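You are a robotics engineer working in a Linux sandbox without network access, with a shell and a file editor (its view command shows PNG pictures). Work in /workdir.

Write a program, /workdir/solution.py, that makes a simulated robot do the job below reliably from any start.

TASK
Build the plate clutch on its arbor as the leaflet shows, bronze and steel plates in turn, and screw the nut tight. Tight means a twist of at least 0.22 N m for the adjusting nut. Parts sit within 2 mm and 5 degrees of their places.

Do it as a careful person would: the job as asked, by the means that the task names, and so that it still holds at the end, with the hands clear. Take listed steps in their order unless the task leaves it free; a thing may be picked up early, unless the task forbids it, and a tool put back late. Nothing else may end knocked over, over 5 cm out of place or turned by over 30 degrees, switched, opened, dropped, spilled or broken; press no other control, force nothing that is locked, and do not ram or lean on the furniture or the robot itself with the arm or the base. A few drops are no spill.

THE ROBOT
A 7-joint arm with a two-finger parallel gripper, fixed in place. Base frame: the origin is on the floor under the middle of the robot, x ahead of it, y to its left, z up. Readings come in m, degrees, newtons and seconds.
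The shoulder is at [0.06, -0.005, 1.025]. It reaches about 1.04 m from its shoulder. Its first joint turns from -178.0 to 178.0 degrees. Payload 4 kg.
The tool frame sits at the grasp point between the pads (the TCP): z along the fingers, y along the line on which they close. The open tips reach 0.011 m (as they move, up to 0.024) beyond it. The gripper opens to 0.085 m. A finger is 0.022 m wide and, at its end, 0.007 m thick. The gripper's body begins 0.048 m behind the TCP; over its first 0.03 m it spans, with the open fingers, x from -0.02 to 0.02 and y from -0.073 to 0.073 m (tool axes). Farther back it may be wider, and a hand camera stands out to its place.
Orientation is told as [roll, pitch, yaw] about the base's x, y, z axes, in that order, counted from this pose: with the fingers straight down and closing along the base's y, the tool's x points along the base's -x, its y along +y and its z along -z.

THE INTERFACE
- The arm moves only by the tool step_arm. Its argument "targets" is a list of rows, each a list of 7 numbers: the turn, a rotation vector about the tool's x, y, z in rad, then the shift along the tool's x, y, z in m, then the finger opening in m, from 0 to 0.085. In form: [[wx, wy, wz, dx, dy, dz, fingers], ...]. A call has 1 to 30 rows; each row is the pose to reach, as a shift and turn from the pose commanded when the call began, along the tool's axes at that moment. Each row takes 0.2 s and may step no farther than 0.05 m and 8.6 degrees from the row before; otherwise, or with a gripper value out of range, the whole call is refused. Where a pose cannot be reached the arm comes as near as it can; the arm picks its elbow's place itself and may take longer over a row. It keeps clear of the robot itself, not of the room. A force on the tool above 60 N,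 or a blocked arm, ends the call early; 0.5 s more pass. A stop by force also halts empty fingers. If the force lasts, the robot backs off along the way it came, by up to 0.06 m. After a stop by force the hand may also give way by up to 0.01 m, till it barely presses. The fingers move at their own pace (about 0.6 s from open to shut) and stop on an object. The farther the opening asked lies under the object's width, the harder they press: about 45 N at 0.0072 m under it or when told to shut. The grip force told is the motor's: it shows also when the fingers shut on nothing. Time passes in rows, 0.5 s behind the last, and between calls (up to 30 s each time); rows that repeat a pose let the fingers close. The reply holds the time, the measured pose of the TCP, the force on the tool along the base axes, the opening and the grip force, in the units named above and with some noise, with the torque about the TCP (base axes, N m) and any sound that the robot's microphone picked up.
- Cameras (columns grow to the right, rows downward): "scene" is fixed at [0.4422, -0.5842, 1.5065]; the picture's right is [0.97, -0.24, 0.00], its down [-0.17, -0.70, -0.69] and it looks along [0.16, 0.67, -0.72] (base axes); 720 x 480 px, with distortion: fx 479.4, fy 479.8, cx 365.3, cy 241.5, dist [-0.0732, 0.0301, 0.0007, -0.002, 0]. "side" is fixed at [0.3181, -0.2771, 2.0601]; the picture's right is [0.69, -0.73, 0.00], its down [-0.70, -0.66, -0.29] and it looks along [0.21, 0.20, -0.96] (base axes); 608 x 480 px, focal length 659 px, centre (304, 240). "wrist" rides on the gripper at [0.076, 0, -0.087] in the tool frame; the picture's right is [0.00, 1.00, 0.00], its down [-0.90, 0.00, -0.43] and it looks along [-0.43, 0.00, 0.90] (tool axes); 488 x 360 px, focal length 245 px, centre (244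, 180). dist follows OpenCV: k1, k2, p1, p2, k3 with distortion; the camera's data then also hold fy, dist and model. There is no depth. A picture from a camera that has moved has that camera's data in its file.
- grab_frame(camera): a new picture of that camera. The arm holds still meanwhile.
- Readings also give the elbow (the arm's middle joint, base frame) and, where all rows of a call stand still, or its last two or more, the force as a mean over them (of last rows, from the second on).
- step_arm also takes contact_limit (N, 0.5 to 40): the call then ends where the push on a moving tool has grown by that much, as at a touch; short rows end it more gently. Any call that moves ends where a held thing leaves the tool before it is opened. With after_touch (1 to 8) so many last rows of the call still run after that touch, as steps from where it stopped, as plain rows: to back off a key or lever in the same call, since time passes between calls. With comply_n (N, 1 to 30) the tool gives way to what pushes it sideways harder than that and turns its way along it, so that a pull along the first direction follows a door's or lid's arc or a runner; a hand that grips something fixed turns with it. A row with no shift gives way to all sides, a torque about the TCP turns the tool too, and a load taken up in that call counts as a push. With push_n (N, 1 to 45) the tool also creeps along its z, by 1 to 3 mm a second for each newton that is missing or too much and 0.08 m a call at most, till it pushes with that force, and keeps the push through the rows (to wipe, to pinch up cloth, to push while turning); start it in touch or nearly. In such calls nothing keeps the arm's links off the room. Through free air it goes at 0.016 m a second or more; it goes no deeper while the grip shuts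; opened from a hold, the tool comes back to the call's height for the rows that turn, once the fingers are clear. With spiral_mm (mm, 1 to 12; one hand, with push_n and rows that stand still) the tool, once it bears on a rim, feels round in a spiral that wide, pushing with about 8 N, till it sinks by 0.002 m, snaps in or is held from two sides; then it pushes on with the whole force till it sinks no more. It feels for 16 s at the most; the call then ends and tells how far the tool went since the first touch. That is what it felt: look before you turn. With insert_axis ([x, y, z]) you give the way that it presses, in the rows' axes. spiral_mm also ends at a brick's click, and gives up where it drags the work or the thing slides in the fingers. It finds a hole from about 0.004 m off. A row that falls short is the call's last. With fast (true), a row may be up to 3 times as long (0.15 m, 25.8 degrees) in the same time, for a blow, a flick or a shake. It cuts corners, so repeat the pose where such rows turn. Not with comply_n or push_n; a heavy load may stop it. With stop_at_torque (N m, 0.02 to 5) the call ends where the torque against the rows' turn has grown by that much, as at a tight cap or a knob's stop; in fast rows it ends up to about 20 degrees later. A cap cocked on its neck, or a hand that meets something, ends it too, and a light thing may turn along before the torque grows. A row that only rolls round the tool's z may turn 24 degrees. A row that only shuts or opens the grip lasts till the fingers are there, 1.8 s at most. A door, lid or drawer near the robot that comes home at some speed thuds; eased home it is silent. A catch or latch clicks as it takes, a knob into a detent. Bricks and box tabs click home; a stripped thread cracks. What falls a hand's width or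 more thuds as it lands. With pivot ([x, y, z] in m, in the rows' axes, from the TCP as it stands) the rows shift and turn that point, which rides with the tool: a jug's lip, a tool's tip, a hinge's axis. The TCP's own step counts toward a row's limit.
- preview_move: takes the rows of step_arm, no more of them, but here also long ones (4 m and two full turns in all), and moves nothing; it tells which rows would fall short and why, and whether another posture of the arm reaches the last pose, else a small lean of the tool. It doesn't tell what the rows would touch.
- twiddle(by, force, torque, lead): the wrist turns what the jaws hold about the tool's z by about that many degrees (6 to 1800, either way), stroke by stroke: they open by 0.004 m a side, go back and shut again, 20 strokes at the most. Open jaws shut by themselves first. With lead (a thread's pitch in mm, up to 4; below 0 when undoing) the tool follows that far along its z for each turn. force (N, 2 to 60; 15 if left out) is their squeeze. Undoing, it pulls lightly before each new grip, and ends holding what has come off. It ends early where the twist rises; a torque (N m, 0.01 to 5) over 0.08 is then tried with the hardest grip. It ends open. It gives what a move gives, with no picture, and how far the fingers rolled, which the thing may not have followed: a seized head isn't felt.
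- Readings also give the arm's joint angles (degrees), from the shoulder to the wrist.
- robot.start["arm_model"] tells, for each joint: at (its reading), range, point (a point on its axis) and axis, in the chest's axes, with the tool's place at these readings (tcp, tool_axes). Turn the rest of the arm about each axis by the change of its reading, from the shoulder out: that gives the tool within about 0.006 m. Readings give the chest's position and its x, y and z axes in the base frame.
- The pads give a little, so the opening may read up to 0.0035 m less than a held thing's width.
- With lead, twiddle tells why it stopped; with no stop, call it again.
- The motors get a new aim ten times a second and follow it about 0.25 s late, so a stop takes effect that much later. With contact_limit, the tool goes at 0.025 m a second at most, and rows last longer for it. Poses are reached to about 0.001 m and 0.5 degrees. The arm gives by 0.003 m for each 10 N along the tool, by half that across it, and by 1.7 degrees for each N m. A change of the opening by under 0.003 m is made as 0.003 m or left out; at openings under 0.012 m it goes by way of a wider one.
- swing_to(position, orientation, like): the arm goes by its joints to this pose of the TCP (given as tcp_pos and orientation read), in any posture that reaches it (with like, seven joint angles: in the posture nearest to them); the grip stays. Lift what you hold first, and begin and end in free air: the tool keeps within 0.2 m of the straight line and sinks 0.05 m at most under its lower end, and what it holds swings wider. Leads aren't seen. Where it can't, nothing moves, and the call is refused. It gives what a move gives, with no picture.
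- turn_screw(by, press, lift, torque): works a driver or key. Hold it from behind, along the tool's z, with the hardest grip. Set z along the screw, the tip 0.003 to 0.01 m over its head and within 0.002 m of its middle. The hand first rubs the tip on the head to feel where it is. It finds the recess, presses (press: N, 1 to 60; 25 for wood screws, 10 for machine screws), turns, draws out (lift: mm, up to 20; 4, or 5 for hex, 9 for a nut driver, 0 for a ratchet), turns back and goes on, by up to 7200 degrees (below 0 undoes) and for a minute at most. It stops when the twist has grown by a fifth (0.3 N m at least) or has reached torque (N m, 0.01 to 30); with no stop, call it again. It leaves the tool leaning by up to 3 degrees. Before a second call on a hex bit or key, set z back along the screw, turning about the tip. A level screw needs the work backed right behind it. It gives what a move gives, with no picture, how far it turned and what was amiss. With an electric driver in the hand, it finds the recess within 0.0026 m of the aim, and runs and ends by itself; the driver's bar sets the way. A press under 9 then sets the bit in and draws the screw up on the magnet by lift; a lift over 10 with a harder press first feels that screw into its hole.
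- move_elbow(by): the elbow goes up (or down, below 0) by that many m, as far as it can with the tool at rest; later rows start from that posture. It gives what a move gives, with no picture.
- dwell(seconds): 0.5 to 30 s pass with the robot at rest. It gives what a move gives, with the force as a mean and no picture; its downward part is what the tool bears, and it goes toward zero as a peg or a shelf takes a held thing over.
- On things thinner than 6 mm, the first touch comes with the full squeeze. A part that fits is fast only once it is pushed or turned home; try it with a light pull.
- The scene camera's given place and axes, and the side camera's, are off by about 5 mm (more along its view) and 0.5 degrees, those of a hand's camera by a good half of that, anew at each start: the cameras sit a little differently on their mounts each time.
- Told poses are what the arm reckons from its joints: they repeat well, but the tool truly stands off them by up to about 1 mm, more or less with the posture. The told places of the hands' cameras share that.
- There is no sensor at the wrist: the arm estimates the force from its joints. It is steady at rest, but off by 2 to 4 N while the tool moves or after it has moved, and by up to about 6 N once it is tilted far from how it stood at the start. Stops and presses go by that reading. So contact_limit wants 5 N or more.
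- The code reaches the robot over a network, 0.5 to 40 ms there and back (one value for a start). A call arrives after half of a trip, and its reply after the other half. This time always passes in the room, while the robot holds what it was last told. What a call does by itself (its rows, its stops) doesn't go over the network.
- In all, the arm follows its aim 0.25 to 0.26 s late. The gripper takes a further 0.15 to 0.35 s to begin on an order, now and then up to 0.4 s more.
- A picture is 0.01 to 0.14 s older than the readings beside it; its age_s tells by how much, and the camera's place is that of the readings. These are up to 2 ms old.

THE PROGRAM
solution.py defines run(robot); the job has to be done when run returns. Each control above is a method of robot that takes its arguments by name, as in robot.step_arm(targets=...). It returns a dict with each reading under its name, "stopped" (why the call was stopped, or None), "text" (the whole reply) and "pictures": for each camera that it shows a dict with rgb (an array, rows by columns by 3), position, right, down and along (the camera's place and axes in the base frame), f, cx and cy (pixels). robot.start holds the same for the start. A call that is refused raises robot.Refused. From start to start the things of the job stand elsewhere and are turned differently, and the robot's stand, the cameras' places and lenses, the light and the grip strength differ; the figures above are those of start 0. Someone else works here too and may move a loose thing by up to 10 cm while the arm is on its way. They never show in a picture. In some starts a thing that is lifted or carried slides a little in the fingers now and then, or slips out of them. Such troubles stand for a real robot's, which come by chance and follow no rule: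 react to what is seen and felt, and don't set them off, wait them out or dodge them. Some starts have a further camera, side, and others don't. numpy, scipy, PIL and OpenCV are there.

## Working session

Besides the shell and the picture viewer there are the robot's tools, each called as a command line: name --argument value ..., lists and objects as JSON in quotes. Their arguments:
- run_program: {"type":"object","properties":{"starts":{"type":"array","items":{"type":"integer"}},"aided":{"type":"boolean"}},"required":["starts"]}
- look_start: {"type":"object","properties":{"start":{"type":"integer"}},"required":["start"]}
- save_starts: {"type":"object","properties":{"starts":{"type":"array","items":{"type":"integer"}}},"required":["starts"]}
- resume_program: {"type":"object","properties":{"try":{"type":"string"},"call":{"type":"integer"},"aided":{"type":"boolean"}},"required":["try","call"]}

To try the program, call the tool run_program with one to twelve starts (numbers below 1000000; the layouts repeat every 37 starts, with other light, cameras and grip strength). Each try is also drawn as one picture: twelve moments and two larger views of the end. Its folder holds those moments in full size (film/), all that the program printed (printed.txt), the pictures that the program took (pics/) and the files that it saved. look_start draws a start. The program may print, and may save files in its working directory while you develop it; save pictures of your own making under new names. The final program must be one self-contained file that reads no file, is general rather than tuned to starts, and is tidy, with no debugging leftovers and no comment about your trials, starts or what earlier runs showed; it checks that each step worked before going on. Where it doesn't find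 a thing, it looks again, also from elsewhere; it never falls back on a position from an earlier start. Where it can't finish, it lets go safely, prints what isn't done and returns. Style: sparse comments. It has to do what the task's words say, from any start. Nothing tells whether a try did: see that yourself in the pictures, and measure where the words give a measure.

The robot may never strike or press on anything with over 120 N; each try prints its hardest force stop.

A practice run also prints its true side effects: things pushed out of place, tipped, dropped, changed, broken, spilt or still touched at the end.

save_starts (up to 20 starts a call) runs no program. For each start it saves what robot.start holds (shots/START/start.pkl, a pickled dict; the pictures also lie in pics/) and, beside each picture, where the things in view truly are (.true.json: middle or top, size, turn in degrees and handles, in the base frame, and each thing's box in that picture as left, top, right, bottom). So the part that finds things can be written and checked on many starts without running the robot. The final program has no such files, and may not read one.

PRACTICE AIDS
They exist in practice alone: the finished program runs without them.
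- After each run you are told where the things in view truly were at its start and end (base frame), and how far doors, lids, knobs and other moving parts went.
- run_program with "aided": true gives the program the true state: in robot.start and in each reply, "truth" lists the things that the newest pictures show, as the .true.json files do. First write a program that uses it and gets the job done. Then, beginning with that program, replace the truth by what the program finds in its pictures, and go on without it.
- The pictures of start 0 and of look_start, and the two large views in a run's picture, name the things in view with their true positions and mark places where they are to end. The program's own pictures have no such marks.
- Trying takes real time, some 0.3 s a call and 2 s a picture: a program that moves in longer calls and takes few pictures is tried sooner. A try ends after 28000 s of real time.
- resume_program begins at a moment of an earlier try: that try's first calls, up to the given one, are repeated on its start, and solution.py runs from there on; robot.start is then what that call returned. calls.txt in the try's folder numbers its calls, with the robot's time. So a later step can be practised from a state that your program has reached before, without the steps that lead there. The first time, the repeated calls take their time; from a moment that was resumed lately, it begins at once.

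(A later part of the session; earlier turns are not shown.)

```bash
cd /workdir; cat src/g_job.py src/h_run.py
```

```text
# ---------------------------------------------------------------- the job

USUAL_TABLE = 0.74
PEG_SEAT = 19 * MM
PEG_TOP = 25 * MM
PRONG_TOP = 71 * MM
STUD_TOP = 90 * MM
THREAD_START = 88 * MM
PITCH = 1.5
TURNING_TORQUE = 0.38
SURE_TORQUE = 0.25
PRESS = 45
PRESS_OPENING = 0.02
STROKE_STEP = 4
ON_PEGS = (WASHER, BRONZE, STEEL, COLLAR)
INSIDE_PRONGS = (HUB, STEEL, PRESSURE)
MOST_OFF_CENTRE = {HUB: 3 * MM, STEEL: 4.5 * MM, PRESSURE: 5.5 * MM, NUT: 1.5 * MM}
STACK = [(WASHER, 22), (DRUM, 26), (HUB, 38), (BRONZE, 38), (STEEL, 42), (BRONZE, 46), (STEEL, 50), (BRONZE, 54),
         (STEEL, 58), (BRONZE, 62), (PRESSURE, 66), (COLLAR, 77), (NUT, 81)]


class Job:
    def __init__(self, robot):
        self.robot = robot
        self.arm = Arm(robot)
        self.table = USUAL_TABLE
        self.arbor = self.terrain = None
        self.parts, self.pegs = [], []
        self.done = 0
        self.torque_reached = False

    def find_arbor(self):
        for x, y in [(0.63, 0.03), (0.63, 0.25), (0.63, -0.2), (0.5, 0.0), (0.75, 0.0)]:
            score, guess = spot_arbor(self.arm.look_at(np.array([x, y, USUAL_TABLE]), 0.38), USUAL_TABLE)
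            if score > 0.35 and self.measure_arbor(guess):
                return
        raise Trouble("the arbor was not found")

    def measure_arbor(self, guess):
        """Calibrates the camera on the arbor and feels for the height of its stud."""
        arm = self.arm
        score, guess = spot_arbor(arm.look_at(guess.p, 0.28), USUAL_TABLE)
        if score < 0.35:
            return False
        views = []
        for height, heading in [(0.18, 0), (0.125, 90), (0.125, -90), (0.12, 0)]:
            arm.move(Pose(guess.raised(height).p, hand_axes(heading)))
            views.append(arm.look())
        arbor = calibrate(views, guess)
        arm.move(Pose(arbor.raised(0.15).p, hand_axes(0)))
        arm.grip(0.0)
        felt = arm.feel_down(0.07, 7)
        self.table = arm.tool.p[2] - tip_reach(0.0) - STUD_TOP
        arm.move(arm.goal.raised(0.05))
        self.arbor = calibrate(views, level(*arbor.p[:2], self.table, arbor.yaw))
        if felt and min(view.support(ARBOR, self.arbor)[0] for view in views) > 0.35:
            return True
        arm.mount[:] = 0
        return False

    def survey(self, sought=None, shift=0.0):
        """Maps the table and lists the parts. Returns even faint sightings of the sought part, however it lies."""
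        spots = [(-0.08, 0), (-0.08, -0.27), (0.1, -0.27), (0.1, 0), (0.1, 0.25), (-0.08, 0.25)]
        views = [self.arm.look_at(self.arbor.p + (x - shift, y * (1 + 3 * shift) + shift, 0)) for x, y in spots]
        wanted = [(part, self.table + PEG_SEAT * (part in ON_PEGS)) for part in dict(STACK) if part is not sought]
        wanted += [(sought, self.table + height) for height in (0.0, BOARD_TOP, PEG_SEAT, PEG_TOP) if sought]
        radius = 0.47 + 2 * shift
        found = [seen for view in views for seen in sweep(view, wanted, self.arbor.p, radius, sought)]
        found = agree(views, [seen for seen in found if not self.bare_peg(seen)])
        found = [seen for seen in found if apart(seen.pose.p, self.arbor.p) > 0.02]
        self.pegs = self.pegs or [seen for part in ON_PEGS for seen in self.clearest(found, part) if seen.score > 0.5]
        self.terrain = Terrain(views, self.arbor.p)
        for point in [peg.pose.p for peg in self.pegs] + [self.arbor.p]:
            self.terrain.flatten(point, 0.075, BOARD_TOP)
        found = [seen for seen in found if self.terrain.surrounds(seen)]
        self.parts = [seen for seen in found if seen.score > CLEAR]
        for seen in self.parts:
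            self.terrain.leave_out(seen)
        found = [seen for seen in found if seen.kind is sought]
        fallen = [part for part, right in RIGHTS_TO.items() if right is sought]
        for lump in grey_lumps(views, self.terrain.cells, self.posts(0.6)) if fallen else []:
            if apart(lump, self.arbor.p) < radius:
                fits = agree(views, fit_lump(views, lump, fallen, (self.table, self.table + BOARD_TOP)))
                found += [seen for seen in fits[:1] if self.terrain.surrounds(seen) and not self.bare_peg(seen)]
        return found

    def on_peg(self, seen):
        return any(np.linalg.norm(peg.pose.p - seen.pose.p) < 5 * MM for peg in self.pegs)

    def bare_peg(self, seen):
        """Whether a small grey sighting is only the shoulder of another part's peg."""
        return (seen.kind.colour in ("dark", "metal") and seen.kind.width < 0.04
                and any(peg.kind is not seen.kind and apart(peg.pose.p, seen.pose.p) < 18 * MM for peg in self.pegs))

    def clearest(self, sightings, part):
        """As many sightings of this kind as are still needed."""
        needed = sum(kind is part for kind, _ in STACK[self.done:])
        return sorted((seen for seen in sightings if seen.kind is part), key=lambda seen: -seen.score)[:needed]

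    def choose(self, part):
        seen = min(self.clearest(self.parts, part), key=lambda seen: apart(seen.pose.p, SHOULDER), default=None)
        if seen and part in ON_PEGS and not self.on_peg(seen):
            return self.examine(part, seen.pose.p)
        return seen

    def examine(self, part, near):
        """Measures a part whose height is not known."""
        above = np.array([min(near[0], self.arbor.p[0] + 0.1), near[1], max(near[2], self.table)])
        seen = locate([self.arm.look_at(above + (0, side, 0), 0.24) for side in (-0.07, 0.07)], part, near)
        height = max(0.0, seen.pose.p[2] - self.table)
        rest = min((0.0, BOARD_TOP, PEG_SEAT), key=lambda rest: abs(rest - height))
        if abs(rest - height) < 3 * MM and seen.pose.tilt < 5:
            seen.pose = level(*seen.pose.p[:2], self.table + rest, seen.pose.yaw)
        return seen if seen.score > FAINT and not self.bare_peg(seen) else None

    def search(self, part, near, misses):
        """Looks all over the table, and prefers what is clear, near, and not where a pick has failed."""
        def doubt(seen):
            failures = sum(apart(seen.pose.p, miss) < 0.025 for miss in misses)
            return apart(seen.pose.p, near) / 2 + failures / 10 - seen.score

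        for shift, least in [(0.0, CLEAR), (0.06, CLEAR), (0.12, FAINT)]:
            for rough in sorted(self.survey(part, shift), key=doubt)[:4]:
                seen = self.examine(rough.kind, rough.pose.p)
                if seen and max(seen.score, rough.score) > least:
                    self.terrain.leave_out(seen)
                    return seen
        raise Trouble(f"the {part.name} was not found")

    # ------------------------------------------------------------ handling

    def has(self, part):
        return part in dict(STACK[:self.done])

    def posts(self, least=CLEAR):
        """Everything known to stand on the table, as upright cylinders."""
        posts = [(*seen.pose.p[:2], seen.kind.width / 2 + MM, seen.pose.p[2] + seen.kind.height)
                 for seen in self.parts if seen.score > least]
        posts += [(*peg.pose.p[:2], 11 * MM, self.table + PEG_TOP) for peg in self.pegs]
        posts += [(*self.arbor.p[:2], 8 * MM, self.table + STUD_TOP),
                  (*self.arbor.p[:2], 29 * MM, self.table + STACK[self.done][1] * MM)]
        if self.has(DRUM):
            posts += [(*self.arbor(np.r_[prong, 0])[:2], 5 * MM, self.table + PRONG_TOP)
                      for prong in polygon(4, 26.4 * MM, 45)]
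        return np.array(posts)

    def aloft(self, tool, hold=None):
        """That pose of the tool at the height where it clears all the parts."""
        lowest = lowest_tip(tool, 0.04) if hold is None else (tool @ hold.pose).p[2]
        return tool.raised(self.table + CARRY_HEIGHT - lowest)

    def go(self, target, hold=None, **options):
        stop = self.arm.reach(target, **options)
        if hold and not self.arm.holds(hold.kind):
            raise Mishap("it slipped out of the fingers")
        if stop:
            raise Mishap(stop)

    def travel(self, target, hold=None, **options):
        """Crosses the table no farther out than the arbor, which keeps the hand off the leaflet."""
        limit = apart(self.arbor.p, SHOULDER) + 0.08
        for end in (self.arm.goal, target):
            beyond = apart(end.p, SHOULDER) - limit
            if beyond > 0 and apart(self.arm.goal.p, target.p) > 0.1:
                self.go(end.shifted(beyond * unit((SHOULDER - end.p) * (1, 1, 0))), hold, **options)
        self.go(target, hold, **options)

    def withdraw(self):
        """Lets go of whatever is held and lifts the hand straight up."""
        arm = self.arm
        if arm.fingers == 0:
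            arm.grip(arm.reply["opening"] + 9 * MM)
        above = self.aloft(arm.goal)
        if above.p[2] > arm.goal.p[2]:
            arm.move(above, step=0.02)

    def let_go(self):
        """Withdraws, after setting down straight below whatever is still in the fingers."""
        arm = self.arm
        if arm.fingers == 0:
            arm.grip(0.0)
            if arm.reply["opening"] > 3 * MM:
                arm.feel_down(max(0.0, lowest_tip(arm.tool, arm.reply["opening"]) - self.table))
        self.withdraw()

    def pick(self, seen, shunned):
        """Looks at the part once more, then takes hold of it."""
        arm, part = self.arm, seen.kind
        self.parts = [other for other in self.parts
                      if not overlap(other, seen) or (other.score > 0.6 and other.kind is not part)]
        support = self.table + BOARD_TOP if self.on_peg(seen) else seen.pose.p[2]
        grasp, opening = plan_grasp(seen, support, self.terrain, self.posts(), shunned)
        if arm.contorted:
            self.go(HOME)
            arm.unfold()
        self.travel(self.aloft(grasp), fingers=WIDE_OPEN)
        view = arm.look()
        seen = settle(view, part, seen.pose, 12)
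        if seen.score < 0.22:
            raise Mishap("it is no longer where it was seen")
        if part is NUT and view.support(NUT_BOSS, seen.pose)[0] > 0.18:
            seen = settle(view, UPTURNED_NUT, seen.pose)
        grasp, opening = plan_grasp(seen, support, self.terrain, self.posts(), shunned)
        self.go(self.aloft(grasp), fingers=opening)
        for leg in (grasp.raised(part.height + 8 * MM), grasp):
            if arm.move(leg, step=5 * MM, contact_limit=9) and arm.tool.p[2] > grasp.p[2] + 1.5 * MM:
                shunned.append(heading_of(grasp.R))
                raise Mishap("the fingers met something on the way down")
            arm.align(leg)
        return self.clasp(seen)

    def clasp(self, seen):
        """Shuts the fingers on the part. Returns it as it should sit in the tool's frame."""
        arm, part = self.arm, seen.kind
        arm.grip(0.0)
        if not arm.holds(part):
            raise Mishap("the fingers missed it")
        hold = Sighting(part, arm.tool.inverse() @ seen.pose, seen.score)
        hold.pose.p[1] -= hold.pose((0, 0, part.grip_height))[1]
        return hold

    def lift(self, hold):
        self.go(self.arm.goal.raised(0.02), hold, step=4 * MM, contact_limit=25)
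        self.go(self.aloft(self.arm.goal, hold), hold, step=0.02)

    def set_down(self, hold):
        place = plan_rest(hold, self.terrain, self.posts(), self.arbor.p)
        self.travel(self.aloft(place @ hold.pose.inverse(), hold), hold)
        self.arm.feel_down(CARRY_HEIGHT + 6 * MM)
        if not self.arm.holds(hold.kind):
            raise Mishap("it slipped out of the fingers")
        return Sighting(hold.kind, place, hold.score)

    def set_aside(self, hold):
        """Puts the part on a free spot of the table, to be taken with a better grip."""
        seen = self.set_down(hold)
        self.withdraw()
        return seen

    def set_right(self, hold):
        """Stands a fallen part up. A nut on its rim stays between the fingers, so that it cannot roll off."""
        if hold.pose.tilt < RIGHTING_LEAN - 4 or wrong_way(hold.kind, heading_of(hold.pose.R.T)):
            return self.set_aside(hold)
        if hold.kind is UPTURNED_NUT:
            seen = self.set_down(righted(hold))
            self.arm.grip(NUT.width + 5 * MM)
            self.go(grasp_pose(seen, self.table, seen.pose.yaw, RIGHTING_LEAN))
            hold = self.clasp(seen)
            self.lift(hold)
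        return self.set_aside(righted(hold))

    def check_grip(self, hold):
        seen = fit_in_hand(self.arm.look(), hold.kind, self.arm.tool, hold.pose)
        return seen if seen.score > FAINT else hold

    # ------------------------------------------------------------ assembling

    def seating(self, hold, height, twist=0.0):
        """The tool's pose that has the held part on the arbor's axis and keyed to it, fingers between the prongs."""
        part = hold.kind
        yaws = self.arbor.yaw + twist + np.arange(0, 360, part.period) if part.period else [-heading_of(hold.pose.R.T)]
        tools = [level(*self.arbor.raised(height).p, yaw) @ hold.pose.inverse() for yaw in yaws]
        return min(tools, key=lambda tool: abs(heading_of(tool.R)) / 10 + self.off_gap(part, tool) + 20 * stretch(tool))

    def off_gap(self, part, tool):
        return abs(wrap(heading_of(tool.R) - self.arbor.yaw, 90)) if part in INSIDE_PRONGS else 0.0

    def awkward(self, hold, seat):
        """Whether the part cannot be put on as it is held."""
        part, tool = hold.kind, self.seating(hold, CARRY_HEIGHT)
        if tool.tilt > part.most_lean + 2 or stretch(tool) > WRIST_REACH + 0.012:
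            return True
        hand = hold.pose.inverse()
        heights = np.array([[part.grip_height], [max(part.grip_height, PRONG_TOP - seat)]])
        finger_line = hand.p + hand.R[:, 2] * (heights - hand.p[2]) / hand.R[2, 2]
        off_centre = abs(finger_line @ hand.R[:, 0] - heights[:, 0] * hand.R[2, 0]).max()
        return off_centre + 0.45 * MM * self.off_gap(part, tool) > MOST_OFF_CENTRE.get(part, np.inf)

    def height_of(self, hold):
        return (self.arm.tool @ hold.pose).p[2] - self.table

    def approach(self, hold, height, twist=0.0):
        """Brings the part down the arbor's axis to that height. Returns why it stopped, or None."""
        self.go(self.seating(hold, CARRY_HEIGHT, twist), hold)
        return self.arm.sink(self.seating(hold, height, twist))

    def lower(self, hold, seat, twist):
        """Feels the part down the arbor. Returns whether it got past its closest fit."""
        arm, part = self.arm, hold.kind
        stuck = self.approach(hold, part.entry + 2 * MM, twist)
        overhang = max(0.0, (arm.tool @ hold.pose).p[2] - lowest_tip(arm.tool, part.width))
        engaged = max(seat + 2 * MM, part.entry - 6 * MM)
        for search in (False, True)[bool(stuck):]:
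            if not arm.holds(part):
                raise Mishap("it slipped out of the fingers")
            if search and self.height_of(hold) > engaged:
                arm.feel_around()
            if self.height_of(hold) > seat + overhang + MM:
                arm.feel_down(self.height_of(hold) - seat - overhang / 2 + 2 * MM)
        return self.height_of(hold) < max(engaged, seat + overhang + MM)

    def put_on(self, hold, seat):
        """Puts the held part on the arbor. Returns None then, or else the part as it was set aside."""
        if hold.kind is NUT and apart(self.arm.tool.p, self.arbor.p) < 4 * MM and self.screw_on():
            return self.withdraw()
        self.lift(hold)
        if hold.kind in RIGHTS_TO:
            return self.set_right(hold)
        for twist in (0, 0, 2.5, -2.5):
            if self.awkward(hold, seat):
                break
            self.travel(self.seating(hold, CARRY_HEIGHT), hold)
            hold = self.check_grip(hold)
            if self.awkward(hold, seat):
                break
            if self.start_nut(hold) if hold.kind is NUT else self.lower(hold, seat, twist):
                return self.withdraw()
            self.go(self.aloft(self.arm.goal, hold), hold, step=0.01)
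        return self.set_aside(swung_flat(hold))

    def look_at_stack(self):
        self.arm.reach(Pose(self.arbor.raised(0.125).p, hand_axes(0)), WIDE_OPEN)
        return self.arm.look()

    def inspect(self, part, seat, felt):
        """The part as it sits on the arbor, or None. If it was felt going on, a fainter picture will do."""
        place = self.arbor.raised(seat)
        seen = settle(self.look_at_stack(), part, place, 1, [0])
        if seen.score > (0.25 if felt else 0.45) and self.seated(seen, seat):
            return seen
        seen = self.examine(part, self.arbor.raised(max(seat, part.entry - 0.01)).p)
        return seen if seen and seen.pose.p[2] > place.p[2] - 2.5 * MM else None

    def seated(self, seen, seat):
        error = self.arbor.raised(seat).inverse() @ seen.pose
        return (np.linalg.norm(error.p[:2]) < 2 * MM and error.p[2] < 2 * MM and error.tilt < 5
                and (not seen.kind.period or abs(wrap(error.yaw, seen.kind.period)) < 5))

    def true_drum(self):
        """Turns the drum back by its prongs if something has knocked it round."""
        arm, place = self.arm, self.arbor.raised(dict(STACK)[DRUM] * MM)
        view = self.look_at_stack()
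        drum = best_shift(view, PRONG_TIPS, [place @ level(0, 0, 0, yaw) for yaw in np.arange(-45, 45, 1.5)], 0)
        off = (place.inverse() @ drum).yaw
        if abs(off) < 2.5 or view.support(PRONG_TIPS, drum)[0] < 0.3:
            return
        grasp = Pose(self.arbor.raised(PRONG_TOP - 9 * MM + tip_reach(DRUM.width)).p,
                     hand_axes(drum.yaw - 45 * np.sign(off)))
        arm.align(grasp.raised(0.03))
        if not arm.move(grasp, DRUM.width + 14 * MM, step=5 * MM, contact_limit=9):
            arm.grip(0.0)
            arm.move(grasp @ level(0, 0, 0, off))
        self.withdraw()

    def install(self, part, seat):
        """Brings a part of this kind to its seat, taking it anew as often as is needed."""
        seen, near, shunned, misses = self.choose(part), self.arbor.p, [], []
        for attempt in range(10):
            if attempt and self.has(DRUM) and (seen is None or apart(seen.pose.p, self.arbor.p) > 0.05):
                self.true_drum()
            seen = seen or self.search(part, near, misses)
            try:
                seen = self.put_on(self.pick(seen, shunned), seat)
                near, felt = self.arm.tool.p, True
            except (Mishap, self.robot.Refused) as mishap:
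                print(f"{part.name}: {mishap}")
                misses.append(seen.pose.p)
                seen, near, felt = None, self.arm.tool.p, False
                self.let_go()
            if seen is None and apart(near, self.arbor.p) < 0.05:
                seen = self.inspect(part, seat, felt)
                if seen and (felt if part is NUT else self.seated(seen, seat)):
                    return
        raise Trouble(f"the {part.name} could not be put on")

    # ------------------------------------------------------------ the nut

    def swivel(self, angle):
        """Turns the held nut about the stud while bearing lightly on it."""
        arm, axis = self.arm, Pose(self.arbor.p)
        angle = np.clip(arm.roll + angle, -MOST_ROLL, MOST_ROLL) - arm.roll
        angles = np.linspace(0, angle, int(abs(angle) / 8) + 2)[1:]
        arm.follow([axis @ level(0, 0, 0, a) @ axis.inverse() @ arm.goal for a in angles], push_n=5)
        arm.take(arm.reply)

    def start_nut(self, hold):
        """Sets the nut on the stud and screws it on. Returns whether its thread took."""
        met = self.approach(hold, STUD_TOP + 2 * MM) or self.arm.feel_down(0.014, 8)
        return met and self.arm.holds(NUT) and self.screw_on()

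    def screw_on(self):
        """Starts the thread and runs the nut down, unless a light pull still lifts it off."""
        arm = self.arm
        self.swivel(45)
        self.swivel(-205)
        if not arm.move(arm.goal.raised(0.016), step=2 * MM, contact_limit=8) and arm.holds(NUT):
            return False
        self.run_down(THREAD_START)
        return True

    def run_down(self, height):
        """Twiddles the nut, whose underside is at that height, till its twist rises or it has to be down."""
        arm, seat = self.arm, dict(STACK)[NUT] * MM
        arm.grip(NUT.width + 16 * MM)
        for _ in range(5):
            z = self.table + max(height, seat) + 4.5 * MM + tip_reach(NUT.width)
            arm.align(Pose(np.r_[self.arbor.p[:2], z], hand_axes(0)))
            turns = max(height - seat, 0.0) / (PITCH * MM) + 0.5
            reply = arm.take(self.robot.twiddle(by=min(1800, 360 * turns), force=15, torque=TURNING_TORQUE, lead=PITCH))
            arm.fingers = reply["opening"]
            self.torque_reached = "torque asked" in (reply["stopped"] or "")
            height -= reply["fingers rolled"] / 360 * PITCH * MM
            if reply["stopped"] or height < seat - 0.5 * MM:
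                return

    def idle_twist(self):
        """What the wrist reads while it turns in free air."""
        arm, twists = self.arm, []
        arm.reach(Pose(self.arbor.raised(0.135).p, hand_axes(70)), PRESS_OPENING)
        for _ in range(12):
            arm.move(arm.goal @ level(0, 0, 0, STROKE_STEP))
            twists.append(arm.reply["moment"][2])
        return np.mean(twists)

    def press_by(self, shift, angle=0.0):
        """Shifts the aim of the pressing hand, but not so far from the hand that the arm counts as blocked."""
        arm = self.arm
        lead = arm.goal.p + shift - arm.tool.p
        lead *= min(1.0, 0.031 / np.linalg.norm(lead))
        return arm.move(Pose(arm.tool.p + lead, arm.goal.R @ turn("z", angle)), step=4 * MM)

    def press_and_turn(self):
        """Presses the fingertips on the nut and turns, which gives more twist than a weak grip can.

        Returns the height of the nut and the twists that it bore.
        """
        arm = self.arm
        above = Pose(self.arbor.raised(0.135).p, hand_axes(20))
        arm.reach(above, PRESS_OPENING)
        rest = arm.force
        if not (arm.sink(above.raised(-0.012)) or arm.feel_down(0.01, 8)):
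            return np.inf, []
        height = lowest_tip(arm.tool, PRESS_OPENING) - NUT.height - self.table
        for _ in range(5):
            excess = arm.force - rest - PRESS * UP
            if abs(excess).max() < 3 or self.press_by(0.5 * MM * excess):
                break
        twists = []
        while len(twists) < 8 and arm.force[2] - rest[2] > PRESS / 2 and apart(arm.tool.p, above.p) < 3 * MM:
            shift = np.r_[(above.p - arm.tool.p)[:2], 0.4 * MM * (arm.force[2] - rest[2] - PRESS)]
            if self.press_by(shift, STROKE_STEP):
                break
            twists.append(arm.reply["moment"][2])
        for _ in range(3):
            if not arm.move(Pose(np.r_[arm.tool.p[:2], above.p[2]], arm.tool.R), step=8 * MM):
                break
        return height, twists[1:]

    def tighten(self, seat):
        arm, twists = self.arm, []
        idle = self.idle_twist()
        for _ in range(14):
            height, stroke = self.press_and_turn()
            twists += stroke
            enough = 12 if self.torque_reached else 18
            twist = np.mean(twists[-enough:]) - idle if len(twists) >= enough else None
            if height > seat + 1.5 * MM or twist is not None and twist < SURE_TORQUE / 2:
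                self.run_down(min(height, THREAD_START))
                self.withdraw()
                twists = []
            elif twist is not None and (twist > SURE_TORQUE or self.torque_reached and len(twists) > 24):
                return
        raise Trouble("the nut could not be shown to be tight")

    def build(self):
        self.arm.unfold()
        self.find_arbor()
        self.survey()
        for part, seat in STACK[self.done:]:
            self.install(part, seat * MM)
            if part is NUT:
                self.tighten(seat * MM)
            self.done += 1

    def clear_off(self):
        self.let_go()
        self.arm.move(self.arm.goal.raised(0.05), WIDE_OPEN)


def run(robot):
    job = Job(robot)
    try:
        job.build()
        print("The clutch is built and its nut is tight.")
    except (Trouble, robot.Refused) as trouble:
        print(f"Stopped: {trouble}. Not done: {', '.join(part.name for part, _ in STACK[job.done:])}.")
    finally:
        job.clear_off()
```

```bash
cd /workdir; ls runs | tail -20; ls runs/058_start1000* ; cat runs/058_start1000*/printed.txt; tail -330 runs/058_start1000*/calls.txt | cut -c1-200 | head -120
```

```text
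054_start89
054_start90
054_start91
054_start92
054_start93
055_start92
056_start92
057_start86
058_start1000
058_start1001
058_start1002
058_start1003
058_start1004
058_start1005
058_start1006
058_start1007
058_start1008
058_start1009
058_start1010
058_start1011
calls.txt
film
film.png
pics
printed.txt
solution.py
Stopped: the nut could not be shown to be tight. Not done: adjusting nut.
345 409.7 s step_arm
346 410.4 s step_arm
347 411.5 s step_arm
348 412.2 s step_arm
349 413.0 s step_arm
350 413.7 s step_arm
351 415.3 s step_arm
352 417.1 s step_arm
353 418.2 s step_arm
354 420.3 s step_arm
355 420.4 s grab_frame
356 421.2 s step_arm
357 421.9 s step_arm
358 422.6 s step_arm
359 423.4 s step_arm
360 424.1 s step_arm
361 425.4 s step_arm
362 426.8 s step_arm
363 427.7 s step_arm
364 429.1 s step_arm
365 429.2 s grab_frame
366 431.3 s step_arm
367 431.4 s grab_frame
368 433.3 s step_arm
369 436.9 s step_arm
370 437.6 s step_arm
371 438.3 s step_arm
372 439.0 s step_arm
373 440.6 s step_arm
374 441.3 s step_arm
375 442.0 s step_arm
376 442.8 s step_arm
377 444.4 s step_arm
378 446.1 s step_arm
379 447.4 s step_arm
380 449.5 s step_arm
381 449.6 s grab_frame
382 451.1 s step_arm
383 451.9 s step_arm
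384 452.6 s step_arm
385 453.5 s step_arm
386 454.2 s step_arm
387 455.5 s step_arm
388 457.3 s step_arm
389 461.4 s step_arm
390 463.5 s step_arm
391 465.3 s step_arm
392 466.4 s step_arm
393 470.8 s step_arm
394 471.7 s step_arm
395 472.4 s step_arm
396 473.1 s step_arm
397 537.2 s twiddle
398 541.6 s step_arm
399 542.7 s step_arm
400 543.4 s step_arm
401 544.2 s step_arm
402 620.6 s twiddle
403 621.4 s step_arm
404 625.3 s step_arm
405 625.3 s grab_frame
406 627.7 s step_arm
407 628.4 s step_arm
408 629.1 s step_arm
409 629.9 s step_arm
410 630.6 s step_arm
411 631.3 s step_arm
412 632.0 s step_arm
413 632.8 s step_arm
414 633.5 s step_arm
415 634.2 s step_arm
416 635.0 s step_arm
417 635.7 s step_arm
418 636.4 s step_arm
419 637.2 s step_arm
420 637.9 s step_arm
421 638.8 s step_arm
422 639.7 s step_arm
423 640.4 s step_arm
424 641.2 s step_arm
425 642.6 s step_arm
426 644.3 s step_arm
427 645.5 s step_arm
428 646.2 s step_arm
429 646.9 s step_arm
430 647.7 s step_arm
431 648.5 s step_arm
432 649.2 s step_arm
433 650.0 s step_arm
434 650.7 s step_arm
435 651.5 s step_arm
436 652.9 s step_arm
437 653.8 s step_arm
438 654.9 s step_arm
439 655.7 s step_arm
440 656.6 s step_arm
441 657.3 s step_arm
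442 658.0 s step_arm
443 658.9 s step_arm
444 660.4 s step_arm
445 662.1 s step_arm
446 663.2 s step_arm
447 663.9 s step_arm
448 664.7 s step_arm
449 665.4 s step_arm
450 666.1 s step_arm
451 666.9 s step_arm
452 667.6 s step_arm
453 668.3 s step_arm
454 669.0 s step_arm
455 669.8 s step_arm
456 671.5 s step_arm
457 672.8 s step_arm
458 673.6 s step_arm
459 674.5 s step_arm
460 675.2 s step_arm
461 676.0 s step_arm
462 676.7 s step_arm
463 678.1 s step_arm
464 679.8 s step_arm
```

```bash
cd /workdir; cat src/f_arm.py; cat tail_log.py; cat mkr.py; cat tail_r.py; cat ex2.py; cat lg.py; cat mk.sh
```

```text
# ---------------------------------------------------------------- the arm

CAMERA_ON_HAND = np.array([0.076, 0.0, -0.087])
WIDE_OPEN = 0.085
MOST_ROLL = 168
HOME = Pose(np.array([0.54, 0.0, 1.05]), hand_axes(0))


class Arm:
    def __init__(self, robot):
        self.robot = robot
        self.mount = np.zeros(6)
        self.fingers = WIDE_OPEN
        self.take(robot.start)

    def take(self, reply):
        """Adopts a reply after which the commanded pose is the measured one."""
        self.reply = reply
        self.goal = self.tool
        return reply

    @property
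    def tool(self):
        R = turn("xyz", self.reply["orientation"]) @ np.diag([-1.0, 1.0, -1.0])
        return Pose(np.array(self.reply["tcp_pos"], float), R)

    @property
    def force(self):
        return np.array(self.reply["ft_force"], float)

    @property
    def roll(self):
        return self.reply["joint angles"][-1]

    @property
    def contorted(self):
        _, _, upper_arm, _, forearm, wrist, _ = self.reply["joint angles"]
        return abs(upper_arm) > 60 or abs(forearm) > 90 or wrist < 0

    def unfold(self):
        """Swings home, into the posture with the elbow up and the wrist's joints in the middle of their range."""
        try:
            self.take(self.robot.swing_to(position=HOME.p.tolist(), orientation=[0, 0, 180],
                                          like=[0, 30, 0, 80, 0, 70, 0]))
        except self.robot.Refused:
            self.move(self.goal.raised(max(0.0, HOME.p[2] - self.goal.p[2])))
        self.move(HOME, WIDE_OPEN)

    def path_to(self, target, step):
        """Even steps from the commanded pose that turn the wrist the way its joint allows."""
        first, last = self.roll + wrap(heading_of(self.goal.R) - self.roll, 360), heading_of(target.R)
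        if abs(wrap(last - first, 360)) < 20:
            last = first + wrap(last - first, 360)
        leaning = turn("z", -first) @ self.goal.R
        bend = rotation_vector(leaning.T @ turn("z", -last) @ target.R)
        angle = abs(last - first) + np.degrees(np.linalg.norm(bend))
        count = int(max(np.linalg.norm(target.p - self.goal.p) / step, angle / 8)) + 1
        return [Pose(self.goal.p + s * (target.p - self.goal.p),
                     turn("z", first + s * (last - first)) @ leaning @ spin(s * bend))
                for s in np.arange(1, count + 1) / count]

    def follow(self, poses, **options):
        """Runs through the poses. Returns why it ended early, or None."""
        while poses:
            count = next((k for k, pose in enumerate(poses[:30])
                          if np.linalg.norm(rotation_vector(self.goal.R.T @ pose.R)) > 2.6), 30)
            now, poses = poses[:count], poses[count:]
            steps = [self.goal.inverse() @ pose for pose in now]
            rows = [[*map(float, rotation_vector(s.R)), *map(float, s.p), float(self.fingers)] for s in steps]
            self.reply = self.robot.step_arm(targets=rows, **options)
            self.goal = now[-1]
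            if self.reply["stopped"] or "out of reach" in self.reply["text"]:
                return self.take(self.reply)["stopped"] or "the arm fell short"
        return None

    def move(self, target, fingers=None, step=0.04, **options):
        if fingers is not None:
            self.fingers = min(fingers, WIDE_OPEN)
        return self.follow(self.path_to(target, step), **options)

    def reach(self, target, fingers=None, **options):
        """A move that ends in free air, where the tool has to arrive."""
        for _ in range(2):
            stop = self.move(target, fingers, **options)
            miss = target.inverse() @ self.tool
            if stop or (np.linalg.norm(miss.p) < 4 * MM and np.linalg.norm(rotation_vector(miss.R)) < 0.04):
                return stop
            self.take(self.reply)
        return "the arm fell short"

    def grip(self, fingers):
        return self.move(self.goal, fingers)

    def trimmed(self, target):
        """The aim that takes away most of what the joints have left over."""
        twist = rotation_vector(target.R @ self.tool.R.T)
        return Pose(self.goal.p + 0.7 * (target.p - self.tool.p), spin(0.6 * twist) @ self.goal.R)

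    def align(self, target, tries=2):
        stop = self.move(target, step=0.02)
        for _ in range(tries):
            miss = target.inverse() @ self.tool
            if stop or (abs(miss.p).max() < 0.4 * MM and np.linalg.norm(rotation_vector(miss.R)) < 0.009):
                break
            stop = self.move(self.trimmed(target))
        return stop

    def feel_down(self, depth, limit=9):
        """Goes straight down till something is felt. Returns why it stopped, or None."""
        return self.move(self.goal.raised(-depth), step=4 * MM, contact_limit=limit)

    def sink(self, target):
        """Feels down to the target in ever shorter legs, each of which steers back onto its upright line."""
        for height in MM * np.array([45, 33, 20, 10, 6, 3, 1.2, 0]):
            aim = self.trimmed(target)
            aim.p[2] = target.p[2] + height
            if aim.p[2] < self.goal.p[2]:
                stop = self.move(aim, step=4 * MM, contact_limit=9)
                if stop:
                    return stop
        return None

    def feel_around(self):
        """Lets the held part search for the hole below it."""
        down = self.goal.R.T @ -UP
        self.take(self.robot.step_arm(targets=[[0, 0, 0, 0, 0, 0, self.fingers]] * 3, push_n=10, spiral_mm=3,
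                                      insert_axis=down.tolist()))

    def holds(self, part):
        return abs(self.reply["opening"] - part.width) < 4.5 * MM

    def look(self):
        picture = self.robot.grab_frame(camera="wrist")["pictures"]["wrist"]
        return View(picture, self.mount, [self.tool(solid) for solid in hand_solids(self.reply["opening"])])

    def look_at(self, point, height=0.3):
        """A picture of the point from that far above it, with the hand leaning as its reach requires."""
        for lean in range(12, 60, 3):
            R = hand_axes(0.7 * bearing(point), lean)
            sight = R @ turn("y", -16) @ UP
            tool = Pose(point + sight * height / sight[2] - R @ CAMERA_ON_HAND, R)
            if stretch(tool) < WRIST_REACH - 0.01:
                break
        self.reach(tool, WIDE_OPEN)
        return self.look()



_run = run
def run(robot):
    import pickle, traceback, time
    log = open('log.txt', 'w'); pics = []; calls = []; T = [None]
    TN = {'clutch washer':WASHER,'clutch drum':DRUM,'clutch hub':HUB,'bronze clutch plate':BRONZE,'steel clutch plate':STEEL,'pressure plate':PRESSURE,'thrust collar':COLLAR,'adjusting nut':NUT}
    def L(*a): print(*a, file=log, flush=True)
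    def r1(v): return np.round(np.array(v, float), 1).tolist()
    def lk(self):
        r = self.robot.grab_frame(camera='wrist'); p = dict(r['pictures']['wrist']); T[0] = r.get('truth')
        pics.append(dict(pictures={'wrist': p}, truth=r.get('truth'), state={k: self.reply[k] for k in ('tcp_pos', 'orientation', 'opening', 'clock')}))
        return View(p, self.mount, [self.tool(s) for s in hand_solids(self.reply['opening'])])
    Arm.look = lk
    def err(part, pose):
        c = pose((0, 0, part.height / 2)); best = None
        for t in T[0] or []:
            if TN.get(t['name']) is {UPTURNED_NUT: NUT, NUT_ON_EDGE: NUT, TOPPLED_HUB: HUB}.get(part, part):
                d = c - t['centre']
                if best is None or np.linalg.norm(d) < np.linalg.norm(best[0]): best = d, t
        if best is None: return ''
        return 'err %s yaw %.1f tilt %.1f/%s' % (r1(best[0] * 1000), wrap(pose.yaw - best[1]['yaw'] + 90, part.period) if part.period else 0, pose.tilt, best[1].get('tilt'))
    def st(arm):
        r = arm.reply
        return 't%.0f p%s h%.0f l%.0f F%s o%.1f' % (r['clock'], r1(np.array(r['tcp_pos']) * 1000), heading_of(arm.tool.R), arm.tool.tilt, r1(r['ft_force']), r['opening'] * 1000)
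    def patch(cls, name, after):
        f = getattr(cls, name)
        def g(self, *a, **k):
            try: out = f(self, *a, **k)
            except Mishap as m:
                L('  MISHAP in', name, m, st(self.arm if cls is Job else self)); raise
            calls.append((name, len(pics))); after(self, out, *a, **k); return out
        setattr(cls, name, g)
    J = []
    patch(Job, 'survey', lambda j, o, *a: (J.append(j), L('survey', len(pics), j.table, r1(j.arbor.p * 1000), round(j.arbor.yaw, 1), [(s.kind.name[:3], round(float(s.score), 2)) for s in j.parts])))
    patch(Job, 'pick', lambda j, o, *a: L(o.kind.name, '#%d' % (len(pics) - 1), 'score %.2f' % o.score, 'grip', j.arm.reply['gripper_force'], st(j.arm), 'J', [round(a) for a in j.arm.reply['joint angles']]))
    def cg(j, o, hold):
        pics[-1]['hold'] = (o.kind.name, hold.pose.p, hold.pose.R)
        L('  grip #%d score %.2f' % (len(pics) - 1, o.score), 'KEPT' if o is hold else '', 'moved', r1((o.pose.p - hold.pose.p) * 1000), r1(np.degrees(rotation_vector(o.pose.R @ hold.pose.R.T))), err(o.kind, j.arm.tool @ o.pose))
    patch(Job, 'check_grip', cg)
    patch(Job, 'lower', lambda j, o, hold, seat, tw: L('  lower', o, 'h %.1f seat %.0f' % (j.height_of(hold) * 1000, seat * 1000), st(j.arm)))
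    patch(Arm, 'feel_around', lambda a, o: L('  SPIRAL', a.reply['stopped'], st(a)))
    patch(Job, 'set_aside', lambda j, o, h: L('  ASIDE', r1(o.pose.p * 1000)))
    patch(Job, 'set_down', lambda j, o, h: L('    down', o.kind.name, st(j.arm)))
    patch(Job, 'examine', lambda j, o, p, n: L('  EXAMINE #%d' % (len(pics) - 1), p.name, o and (round(o.score, 2), r1(o.pose.p * 1000), err(p, o.pose))))
    def ins(j, o, p, s, f):
        pics[-1]['inspect'] = (p.name, s)
        L('  inspect #%d' % (len(pics) - 1), o and (round(float(o.score), 2), r1((o.pose.p - j.arbor.raised(s).p) * 1000), round(float(wrap(o.pose.yaw, p.period or 1)), 1), err(p, o.pose)))
    patch(Job, 'inspect', ins)
    tk = Arm.take
    def take(self, r):
        o = tk(self, r)
        if 'fingers rolled' in r: L('  twiddle', r['fingers rolled'], r['stopped'], st(self))
        return o
    Arm.take = take
    patch(Job, 'swivel', lambda j, o, a: L('      by swivel', j.arm.reply['stopped'], st(j.arm)))
    patch(Job, 'true_drum', lambda j, o: L('  TRUE_DRUM #%d' % (len(pics) - 1), [t['yaw'] for t in T[0] or [] if t['name'] == 'clutch drum'], st(j.arm)))
    patch(Arm, 'unfold', lambda a, o: a.reply['clock'] > 40 and L('  UNFOLD', st(a), a.reply['joint angles']))
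    patch(Job, 'screw_on', lambda j, o: o or L('  PULLED OFF', st(j.arm)))
    patch(Job, 'start_nut', lambda j, o, a: o or L('  START FAILED', st(j.arm)))
    def nutyaw(j):
        r = j.robot.grab_frame(camera='scene') if T[0] else {}
        return [t['yaw'] for t in r.get('truth') or [] if t['name'] == 'adjusting nut']
    patch(Job, 'press_and_turn', lambda j, o: L('  press h %.1f twist %.2fx%d' % (o[0] * 1000, np.mean(o[1] or [0]), len(o[1])), 'yaw', nutyaw(j), st(j.arm)))
    patch(Job, 'idle_twist', lambda j, o: L('  idle %.2f' % o, nutyaw(j)))
    patch(Job, 'press_by', lambda j, o, *k: L('      by', o and o[:40], r1((j.arm.goal.p - j.arm.tool.p) * 1000), j.arm.reply['moment'][2], st(j.arm)))
    patch(Arm, 'sink', lambda a, o, t: L('    sink', bool(o), r1((a.tool.p - t.p) * 1000), r1(np.degrees(rotation_vector(a.tool.R @ t.R.T)))))
    ins0 = Job.install
    def install(self, part, seat):
        L('INSTALL', part.name); return ins0(self, part, seat)
    Job.install = install
    fo = Arm.follow
    STD = ('clock', 'tcp_pos', 'orientation', 'ft_force', 'mean force', 'moment', 'opening', 'gripper_force', 'joint', 'elbow', 'chest', 'stopped', 'truth', 'stops so far')
    def follow(self, poses, **k):
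        o = fo(self, poses, **k)
        if o: L('    stop:', o[:70], st(self))
        for line in self.reply['text'].splitlines():
            if line.strip() and not line.startswith(STD): L('    text:', line[:150])
        return o
    Arm.follow = follow
    try: _run(robot)
    except Exception: L(traceback.format_exc()); raise
    finally:
        pickle.dump(dict(pics=pics, calls=calls, mount=J[0].arm.mount if J else None, arbor=(J[0].arbor.p, J[0].arbor.R) if J else None), open('log.pkl', 'wb'))
import sys,pickle,subprocess
run,done,last=sys.argv[1],int(sys.argv[2]),int(sys.argv[3]); extra=open(sys.argv[4]).read() if len(sys.argv)>4 else ''
d=pickle.load(open(f'runs/{run}/log.pkl','rb'))
t=open('tail_log.py').read()+f'''
def find_arbor(self):
    self.arm.mount[:] = {d['mount'].tolist()}
    self.arbor = Pose(np.array({d['arbor'][0].tolist()}), np.array({d['arbor'][1].tolist()})); self.table = self.arbor.p[2]
    self.pegs = [Sighting(k, Pose(self.arbor.p + (x, y, PEG_SEAT)), 1) for k, (x, y) in zip([WASHER]+[BRONZE]*4+[STEEL]*3+[COLLAR], [(-.137,.27),(-.045,.29),(-.045,.198),(.047,.29),(.047,.198),(-.045,-.2),(-.045,-.285),(.045,-.2),(.045,-.285)])]
    self.done = {done}
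Job.find_arbor = find_arbor
_inst = Job.install
def inst(self, part, seat):
    if self.done > {last}: raise Trouble('test ends')
    return _inst(self, part, seat)
Job.install = inst
'''+extra
open('tail_r.py','w').write(t); subprocess.run(['./mk.sh','tail_r.py'])


_run = run
def run(robot):
    import pickle, traceback, time
    log = open('log.txt', 'w'); pics = []; calls = []; T = [None]
    TN = {'clutch washer':WASHER,'clutch drum':DRUM,'clutch hub':HUB,'bronze clutch plate':BRONZE,'steel clutch plate':STEEL,'pressure plate':PRESSURE,'thrust collar':COLLAR,'adjusting nut':NUT}
    def L(*a): print(*a, file=log, flush=True)
    def r1(v): return np.round(np.array(v, float), 1).tolist()
    def lk(self):
        r = self.robot.grab_frame(camera='wrist'); p = dict(r['pictures']['wrist']); T[0] = r.get('truth')
        pics.append(dict(pictures={'wrist': p}, truth=r.get('truth'), state={k: self.reply[k] for k in ('tcp_pos', 'orientation', 'opening', 'clock')}))
        return View(p, self.mount, [self.tool(s) for s in hand_solids(self.reply['opening'])])
    Arm.look = lk
    def err(part, pose):
        c = pose((0, 0, part.height / 2)); best = None
        for t in T[0] or []:
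            if TN.get(t['name']) is {UPTURNED_NUT: NUT, NUT_ON_EDGE: NUT, TOPPLED_HUB: HUB}.get(part, part):
                d = c - t['centre']
                if best is None or np.linalg.norm(d) < np.linalg.norm(best[0]): best = d, t
        if best is None: return ''
        return 'err %s yaw %.1f tilt %.1f/%s' % (r1(best[0] * 1000), wrap(pose.yaw - best[1]['yaw'] + 90, part.period) if part.period else 0, pose.tilt, best[1].get('tilt'))
    def st(arm):
        r = arm.reply
        return 't%.0f p%s h%.0f l%.0f F%s o%.1f' % (r['clock'], r1(np.array(r['tcp_pos']) * 1000), heading_of(arm.tool.R), arm.tool.tilt, r1(r['ft_force']), r['opening'] * 1000)
    def patch(cls, name, after):
        f = getattr(cls, name)
        def g(self, *a, **k):
            try: out = f(self, *a, **k)
            except Mishap as m:
                L('  MISHAP in', name, m, st(self.arm if cls is Job else self)); raise
            calls.append((name, len(pics))); after(self, out, *a, **k); return out
        setattr(cls, name, g)
    J = []
    patch(Job, 'survey', lambda j, o, *a: (J.append(j), L('survey', len(pics), j.table, r1(j.arbor.p * 1000), round(j.arbor.yaw, 1), [(s.kind.name[:3], round(float(s.score), 2)) for s in j.parts])))
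    patch(Job, 'pick', lambda j, o, *a: L(o.kind.name, '#%d' % (len(pics) - 1), 'score %.2f' % o.score, 'grip', j.arm.reply['gripper_force'], st(j.arm), 'J', [round(a) for a in j.arm.reply['joint angles']]))
    def cg(j, o, hold):
        pics[-1]['hold'] = (o.kind.name, hold.pose.p, hold.pose.R)
        L('  grip #%d score %.2f' % (len(pics) - 1, o.score), 'KEPT' if o is hold else '', 'moved', r1((o.pose.p - hold.pose.p) * 1000), r1(np.degrees(rotation_vector(o.pose.R @ hold.pose.R.T))), err(o.kind, j.arm.tool @ o.pose))
    patch(Job, 'check_grip', cg)
    patch(Job, 'lower', lambda j, o, hold, seat, tw: L('  lower', o, 'h %.1f seat %.0f' % (j.height_of(hold) * 1000, seat * 1000), st(j.arm)))
    patch(Arm, 'feel_around', lambda a, o: L('  SPIRAL', a.reply['stopped'], st(a)))
    patch(Job, 'set_aside', lambda j, o, h: L('  ASIDE', r1(o.pose.p * 1000)))
    patch(Job, 'set_down', lambda j, o, h: L('    down', o.kind.name, st(j.arm)))
    patch(Job, 'examine', lambda j, o, p, n: L('  EXAMINE #%d' % (len(pics) - 1), p.name, o and (round(o.score, 2), r1(o.pose.p * 1000), err(p, o.pose))))
    def ins(j, o, p, s, f):
        pics[-1]['inspect'] = (p.name, s)
        L('  inspect #%d' % (len(pics) - 1), o and (round(float(o.score), 2), r1((o.pose.p - j.arbor.raised(s).p) * 1000), round(float(wrap(o.pose.yaw, p.period or 1)), 1), err(p, o.pose)))
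    patch(Job, 'inspect', ins)
    tk = Arm.take
    def take(self, r):
        o = tk(self, r)
        if 'fingers rolled' in r: L('  twiddle', r['fingers rolled'], r['stopped'], st(self))
        return o
    Arm.take = take
    patch(Job, 'swivel', lambda j, o, a: L('      by swivel', j.arm.reply['stopped'], st(j.arm)))
    patch(Job, 'true_drum', lambda j, o: L('  TRUE_DRUM #%d' % (len(pics) - 1), [t['yaw'] for t in T[0] or [] if t['name'] == 'clutch drum'], st(j.arm)))
    patch(Arm, 'unfold', lambda a, o: a.reply['clock'] > 40 and L('  UNFOLD', st(a), a.reply['joint angles']))
    patch(Job, 'screw_on', lambda j, o: o or L('  PULLED OFF', st(j.arm)))
    patch(Job, 'start_nut', lambda j, o, a: o or L('  START FAILED', st(j.arm)))
    def nutyaw(j):
        r = j.robot.grab_frame(camera='scene') if T[0] else {}
        return [t['yaw'] for t in r.get('truth') or [] if t['name'] == 'adjusting nut']
    patch(Job, 'press_and_turn', lambda j, o: L('  press h %.1f twist %.2fx%d' % (o[0] * 1000, np.mean(o[1] or [0]), len(o[1])), 'yaw', nutyaw(j), st(j.arm)))
    patch(Job, 'idle_twist', lambda j, o: L('  idle %.2f' % o, nutyaw(j)))
    patch(Job, 'press_by', lambda j, o, *k: L('      by', o and o[:40], r1((j.arm.goal.p - j.arm.tool.p) * 1000), j.arm.reply['moment'][2], st(j.arm)))
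    patch(Arm, 'sink', lambda a, o, t: L('    sink', bool(o), r1((a.tool.p - t.p) * 1000), r1(np.degrees(rotation_vector(a.tool.R @ t.R.T)))))
    ins0 = Job.install
    def install(self, part, seat):
        L('INSTALL', part.name); return ins0(self, part, seat)
    Job.install = install
    fo = Arm.follow
    STD = ('clock', 'tcp_pos', 'orientation', 'ft_force', 'mean force', 'moment', 'opening', 'gripper_force', 'joint', 'elbow', 'chest', 'stopped', 'truth', 'stops so far')
    def follow(self, poses, **k):
        o = fo(self, poses, **k)
        if o: L('    stop:', o[:70], st(self))
        for line in self.reply['text'].splitlines():
            if line.strip() and not line.startswith(STD): L('    text:', line[:150])
        return o
    Arm.follow = follow
    try: _run(robot)
    except Exception: L(traceback.format_exc()); raise
    finally:
        pickle.dump(dict(pics=pics, calls=calls, mount=J[0].arm.mount if J else None, arbor=(J[0].arbor.p, J[0].arbor.R) if J else None), open('log.pkl', 'wb'))

def find_arbor(self):
    self.arm.mount[:] = [0.0022632704031399337, -0.00036781918474528236, 0.0037582930747607638, 0.0022941112981767816, 0.0011670149153494367, 0.0001522133781146153]
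    self.arbor = Pose(np.array([0.6746120955907098, 0.009769771489908654, 0.7396000157283684]), np.array([[0.9999847617343095, -0.005520534319812198, 0.0], [0.005520534319812199, 0.9999847617343096, 0.0], [0.0, 0.0, 1.0]])); self.table = self.arbor.p[2]
    self.pegs = [Sighting(k, Pose(self.arbor.p + (x, y, PEG_SEAT)), 1) for k, (x, y) in zip([WASHER]+[BRONZE]*4+[STEEL]*3+[COLLAR], [(-.137,.27),(-.045,.29),(-.045,.198),(.047,.29),(.047,.198),(-.045,-.2),(-.045,-.285),(.045,-.2),(.045,-.285)])]
    self.done = 0
Job.find_arbor = find_arbor
_inst = Job.install
def inst(self, part, seat):
    if self.done > 1: raise Trouble('test ends')
    return _inst(self, part, seat)
Job.install = inst

def run(robot):
    job = Job(robot); arm = job.arm; arm.fingers = robot.start['opening']
    def nut():
        r = robot.grab_frame(camera='scene')
        return [t['yaw'] for t in r['truth'] if t['name'] in ('adjusting nut', 'thrust collar')]
    c = arm.tool.p.copy()
    arm.take(robot.twiddle(by=FIRST, force=15, torque=.38, lead=1.5)); arm.fingers = arm.reply['opening']; print(arm.reply['fingers rolled'], arm.reply['stopped'], nut())
    c[2] -= FIRST / 360 * .0015
    arm.align(Pose(c, hand_axes(100))); arm.grip(0.0); print(arm.reply['gripper_force'])
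    for k in range(26):
        m = []
        for _ in range(5):
            arm.move(arm.goal @ level(0, 0, 1.6 / 360 * .0015, 1.6)); m.append(arm.reply['moment'][2])
        print(round(heading_of(arm.goal.R)), nut(), '%.2f' % np.mean(m), 'lag %.1f' % (heading_of(arm.tool.R) - heading_of(arm.goal.R)))
    arm.grip(.05)
FIRST = 680
import sys,re,glob
import numpy as np
sinks=[]
for d in sorted(glob.glob(f'/workdir/runs/{sys.argv[1]}_start*')):
    print('==',d.split('/')[-1]); cur=''; press=[]; tw=[]; grip=''
    for l in open(d+'/log.txt'):
        l=l.rstrip()
        if l.startswith('INSTALL'): cur=l[8:14]; continue
        if l.startswith('      by'): continue
        if 'TRUE_DRUM' in l and (not re.search(r'\[(-?[\d.]+)\] t',l) or abs((float(re.search(r'\[(-?[\d.]+)\] t',l)[1])+45)%90-45)<2.5) and ' h-0 ' in l.replace(' h0 ',' h-0 '): continue
        if l.startswith('    down') or 'heard: thud' in l or 'EXAMINE' in l and 'None' in l: continue
        if l.startswith('  idle'): press.append(l.strip()); continue
        if l.startswith('    sink'):
            v=[float(x) for x in re.findall(r'-?\d+\.\d+',l)]; sinks.append(v)
            if 'False' in l and max(map(abs,v[:2]))<1.3 or cur=='adjust': continue
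        if not l.startswith(' ') and ' grip ' in l:
            grip=l.split(' grip ')[1].split()[0]
            if float(l.split('score ')[1][:4])<.5: print(l[:110])
            continue
        if l.startswith('  press'): press.append('%s/%s/%s'%(l.split()[2],l.split()[4],l.split()[6])); continue
        if l.startswith('  twiddle'): tw.append(l.split()[1]+('' if 'None' in l else '!' if 'torque asked' in l else '?'+l[10:70])); continue
        if l.startswith('survey'):
            if l.count('(')!=13 or ' 12 ' not in l[:11]: print(l[:50],l.count('('))
            continue
        if 'changed by as much' in l or 'left the tool' in l and cur=='adjust' and tw: continue
        if l.startswith('  grip'):
            v=[float(x) for x in re.findall(r'-?\d+\.\d+',l)]
            if 'KEPT' not in l and v[0]>.45 and max(map(abs,v[1:4]))<3 and max(map(abs,v[4:6]))<4 and (len(v)<10 or max(map(abs,v[7:9]))<2.2 and abs(v[9])<2.6): continue
        if l.startswith('  inspect') and 'None' not in l and float(l.split('(')[1][:4].rstrip(', '))>.43: continue
        if l.startswith('  lower True'):
            h,s=float(l.split()[3]),float(l.split()[5])
            if h<s+6: continue
        print(cur,re.sub(r'np.float64|stopped in |; the comm.*? t(?=\d)',' ',l.strip())[:150])
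    print('grip',grip,'twiddle',*tw,'press',*press)

S=np.array(sinks); print('sink sd',S[abs(S[:,2])<1.5].std(0).round(2),'mean',S[abs(S[:,2])<1.5].mean(0).round(2))
#!/bin/bash
cd /workdir; cat src/[a-y]_*.py $1 > solution.py
```

```bash
cd /workdir; ./mk.sh tail_log.py
```

```text
(no output)
```

run_program --starts '[1000]' --aided true

```text
start 1000: the program ran to its end; ended at 709 s after 512 calls; force stops 0; side effects: none; picture: runs/059_start1000/film.png
truly, at the start (base frame, m): clutch washer middle [0.588, 0.33, 0.761], turned -90.0 degrees; clutch drum middle [0.612, 0.059, 0.762], turned -83.0 degrees; clutch hub middle [0.58, 0.394, 0.756], turned -139.0 degrees; bronze clutch plate middle [0.68, 0.35, 0.761], turned -90.0 degrees; steel clutch plate middle [0.68, -0.14, 0.761], turned -73.0 degrees; bronze clutch plate middle [0.68, 0.258, 0.761], turned -68.0 degrees; steel clutch plate middle [0.68, -0.225, 0.761], turned -39.0 degrees; bronze clutch plate middle [0.772, 0.35, 0.761], turned -46.0 degrees; steel clutch plate middle [0.77, -0.14, 0.761], turned -5.0 degrees; bronze clutch plate middle [0.772, 0.258, 0.761], turned -24.0 degrees; pressure plate middle [0.578, 0.175, 0.745], turned -139.0 degrees; thrust collar middle [0.77, -0.225, 0.761], turned -90.0 degrees; adjusting nut middle [0.744, -0.062, 0.747], turned 138.0 degrees
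truly, at the end (base frame, m): clutch washer middle [0.725, 0.06, 0.764], turned -91.0 degrees; clutch drum middle [0.725, 0.06, 0.788], turned -91.0 degrees; clutch hub middle [0.725, 0.06, 0.794], turned -150.0 degrees; bronze clutch plate middle [0.726, 0.06, 0.788], turned -91.0 degrees; steel clutch plate middle [0.725, 0.06, 0.784], turned -90.0 degrees; bronze clutch plate middle [0.725, 0.059, 0.78], turned -91.0 degrees; steel clutch plate middle [0.725, 0.06, 0.792], turned -31.0 degrees; bronze clutch plate middle [0.726, 0.059, 0.804], turned -91.0 degrees; steel clutch plate middle [0.725, 0.06, 0.8], turned -31.0 degrees; bronze clutch plate middle [0.726, 0.059, 0.796], turned -1.0 degrees; pressure plate middle [0.726, 0.06, 0.811], turned -150.0 degrees; thrust collar middle [0.725, 0.059, 0.819], turned -90.0 degrees; adjusting nut middle [0.725, 0.06, 0.828], turned 27.0 degrees; clutch leaflet middle [1.021, 0.126, 0.873], turned -78.0 degrees
The clutch is built and its nut is tight.
```

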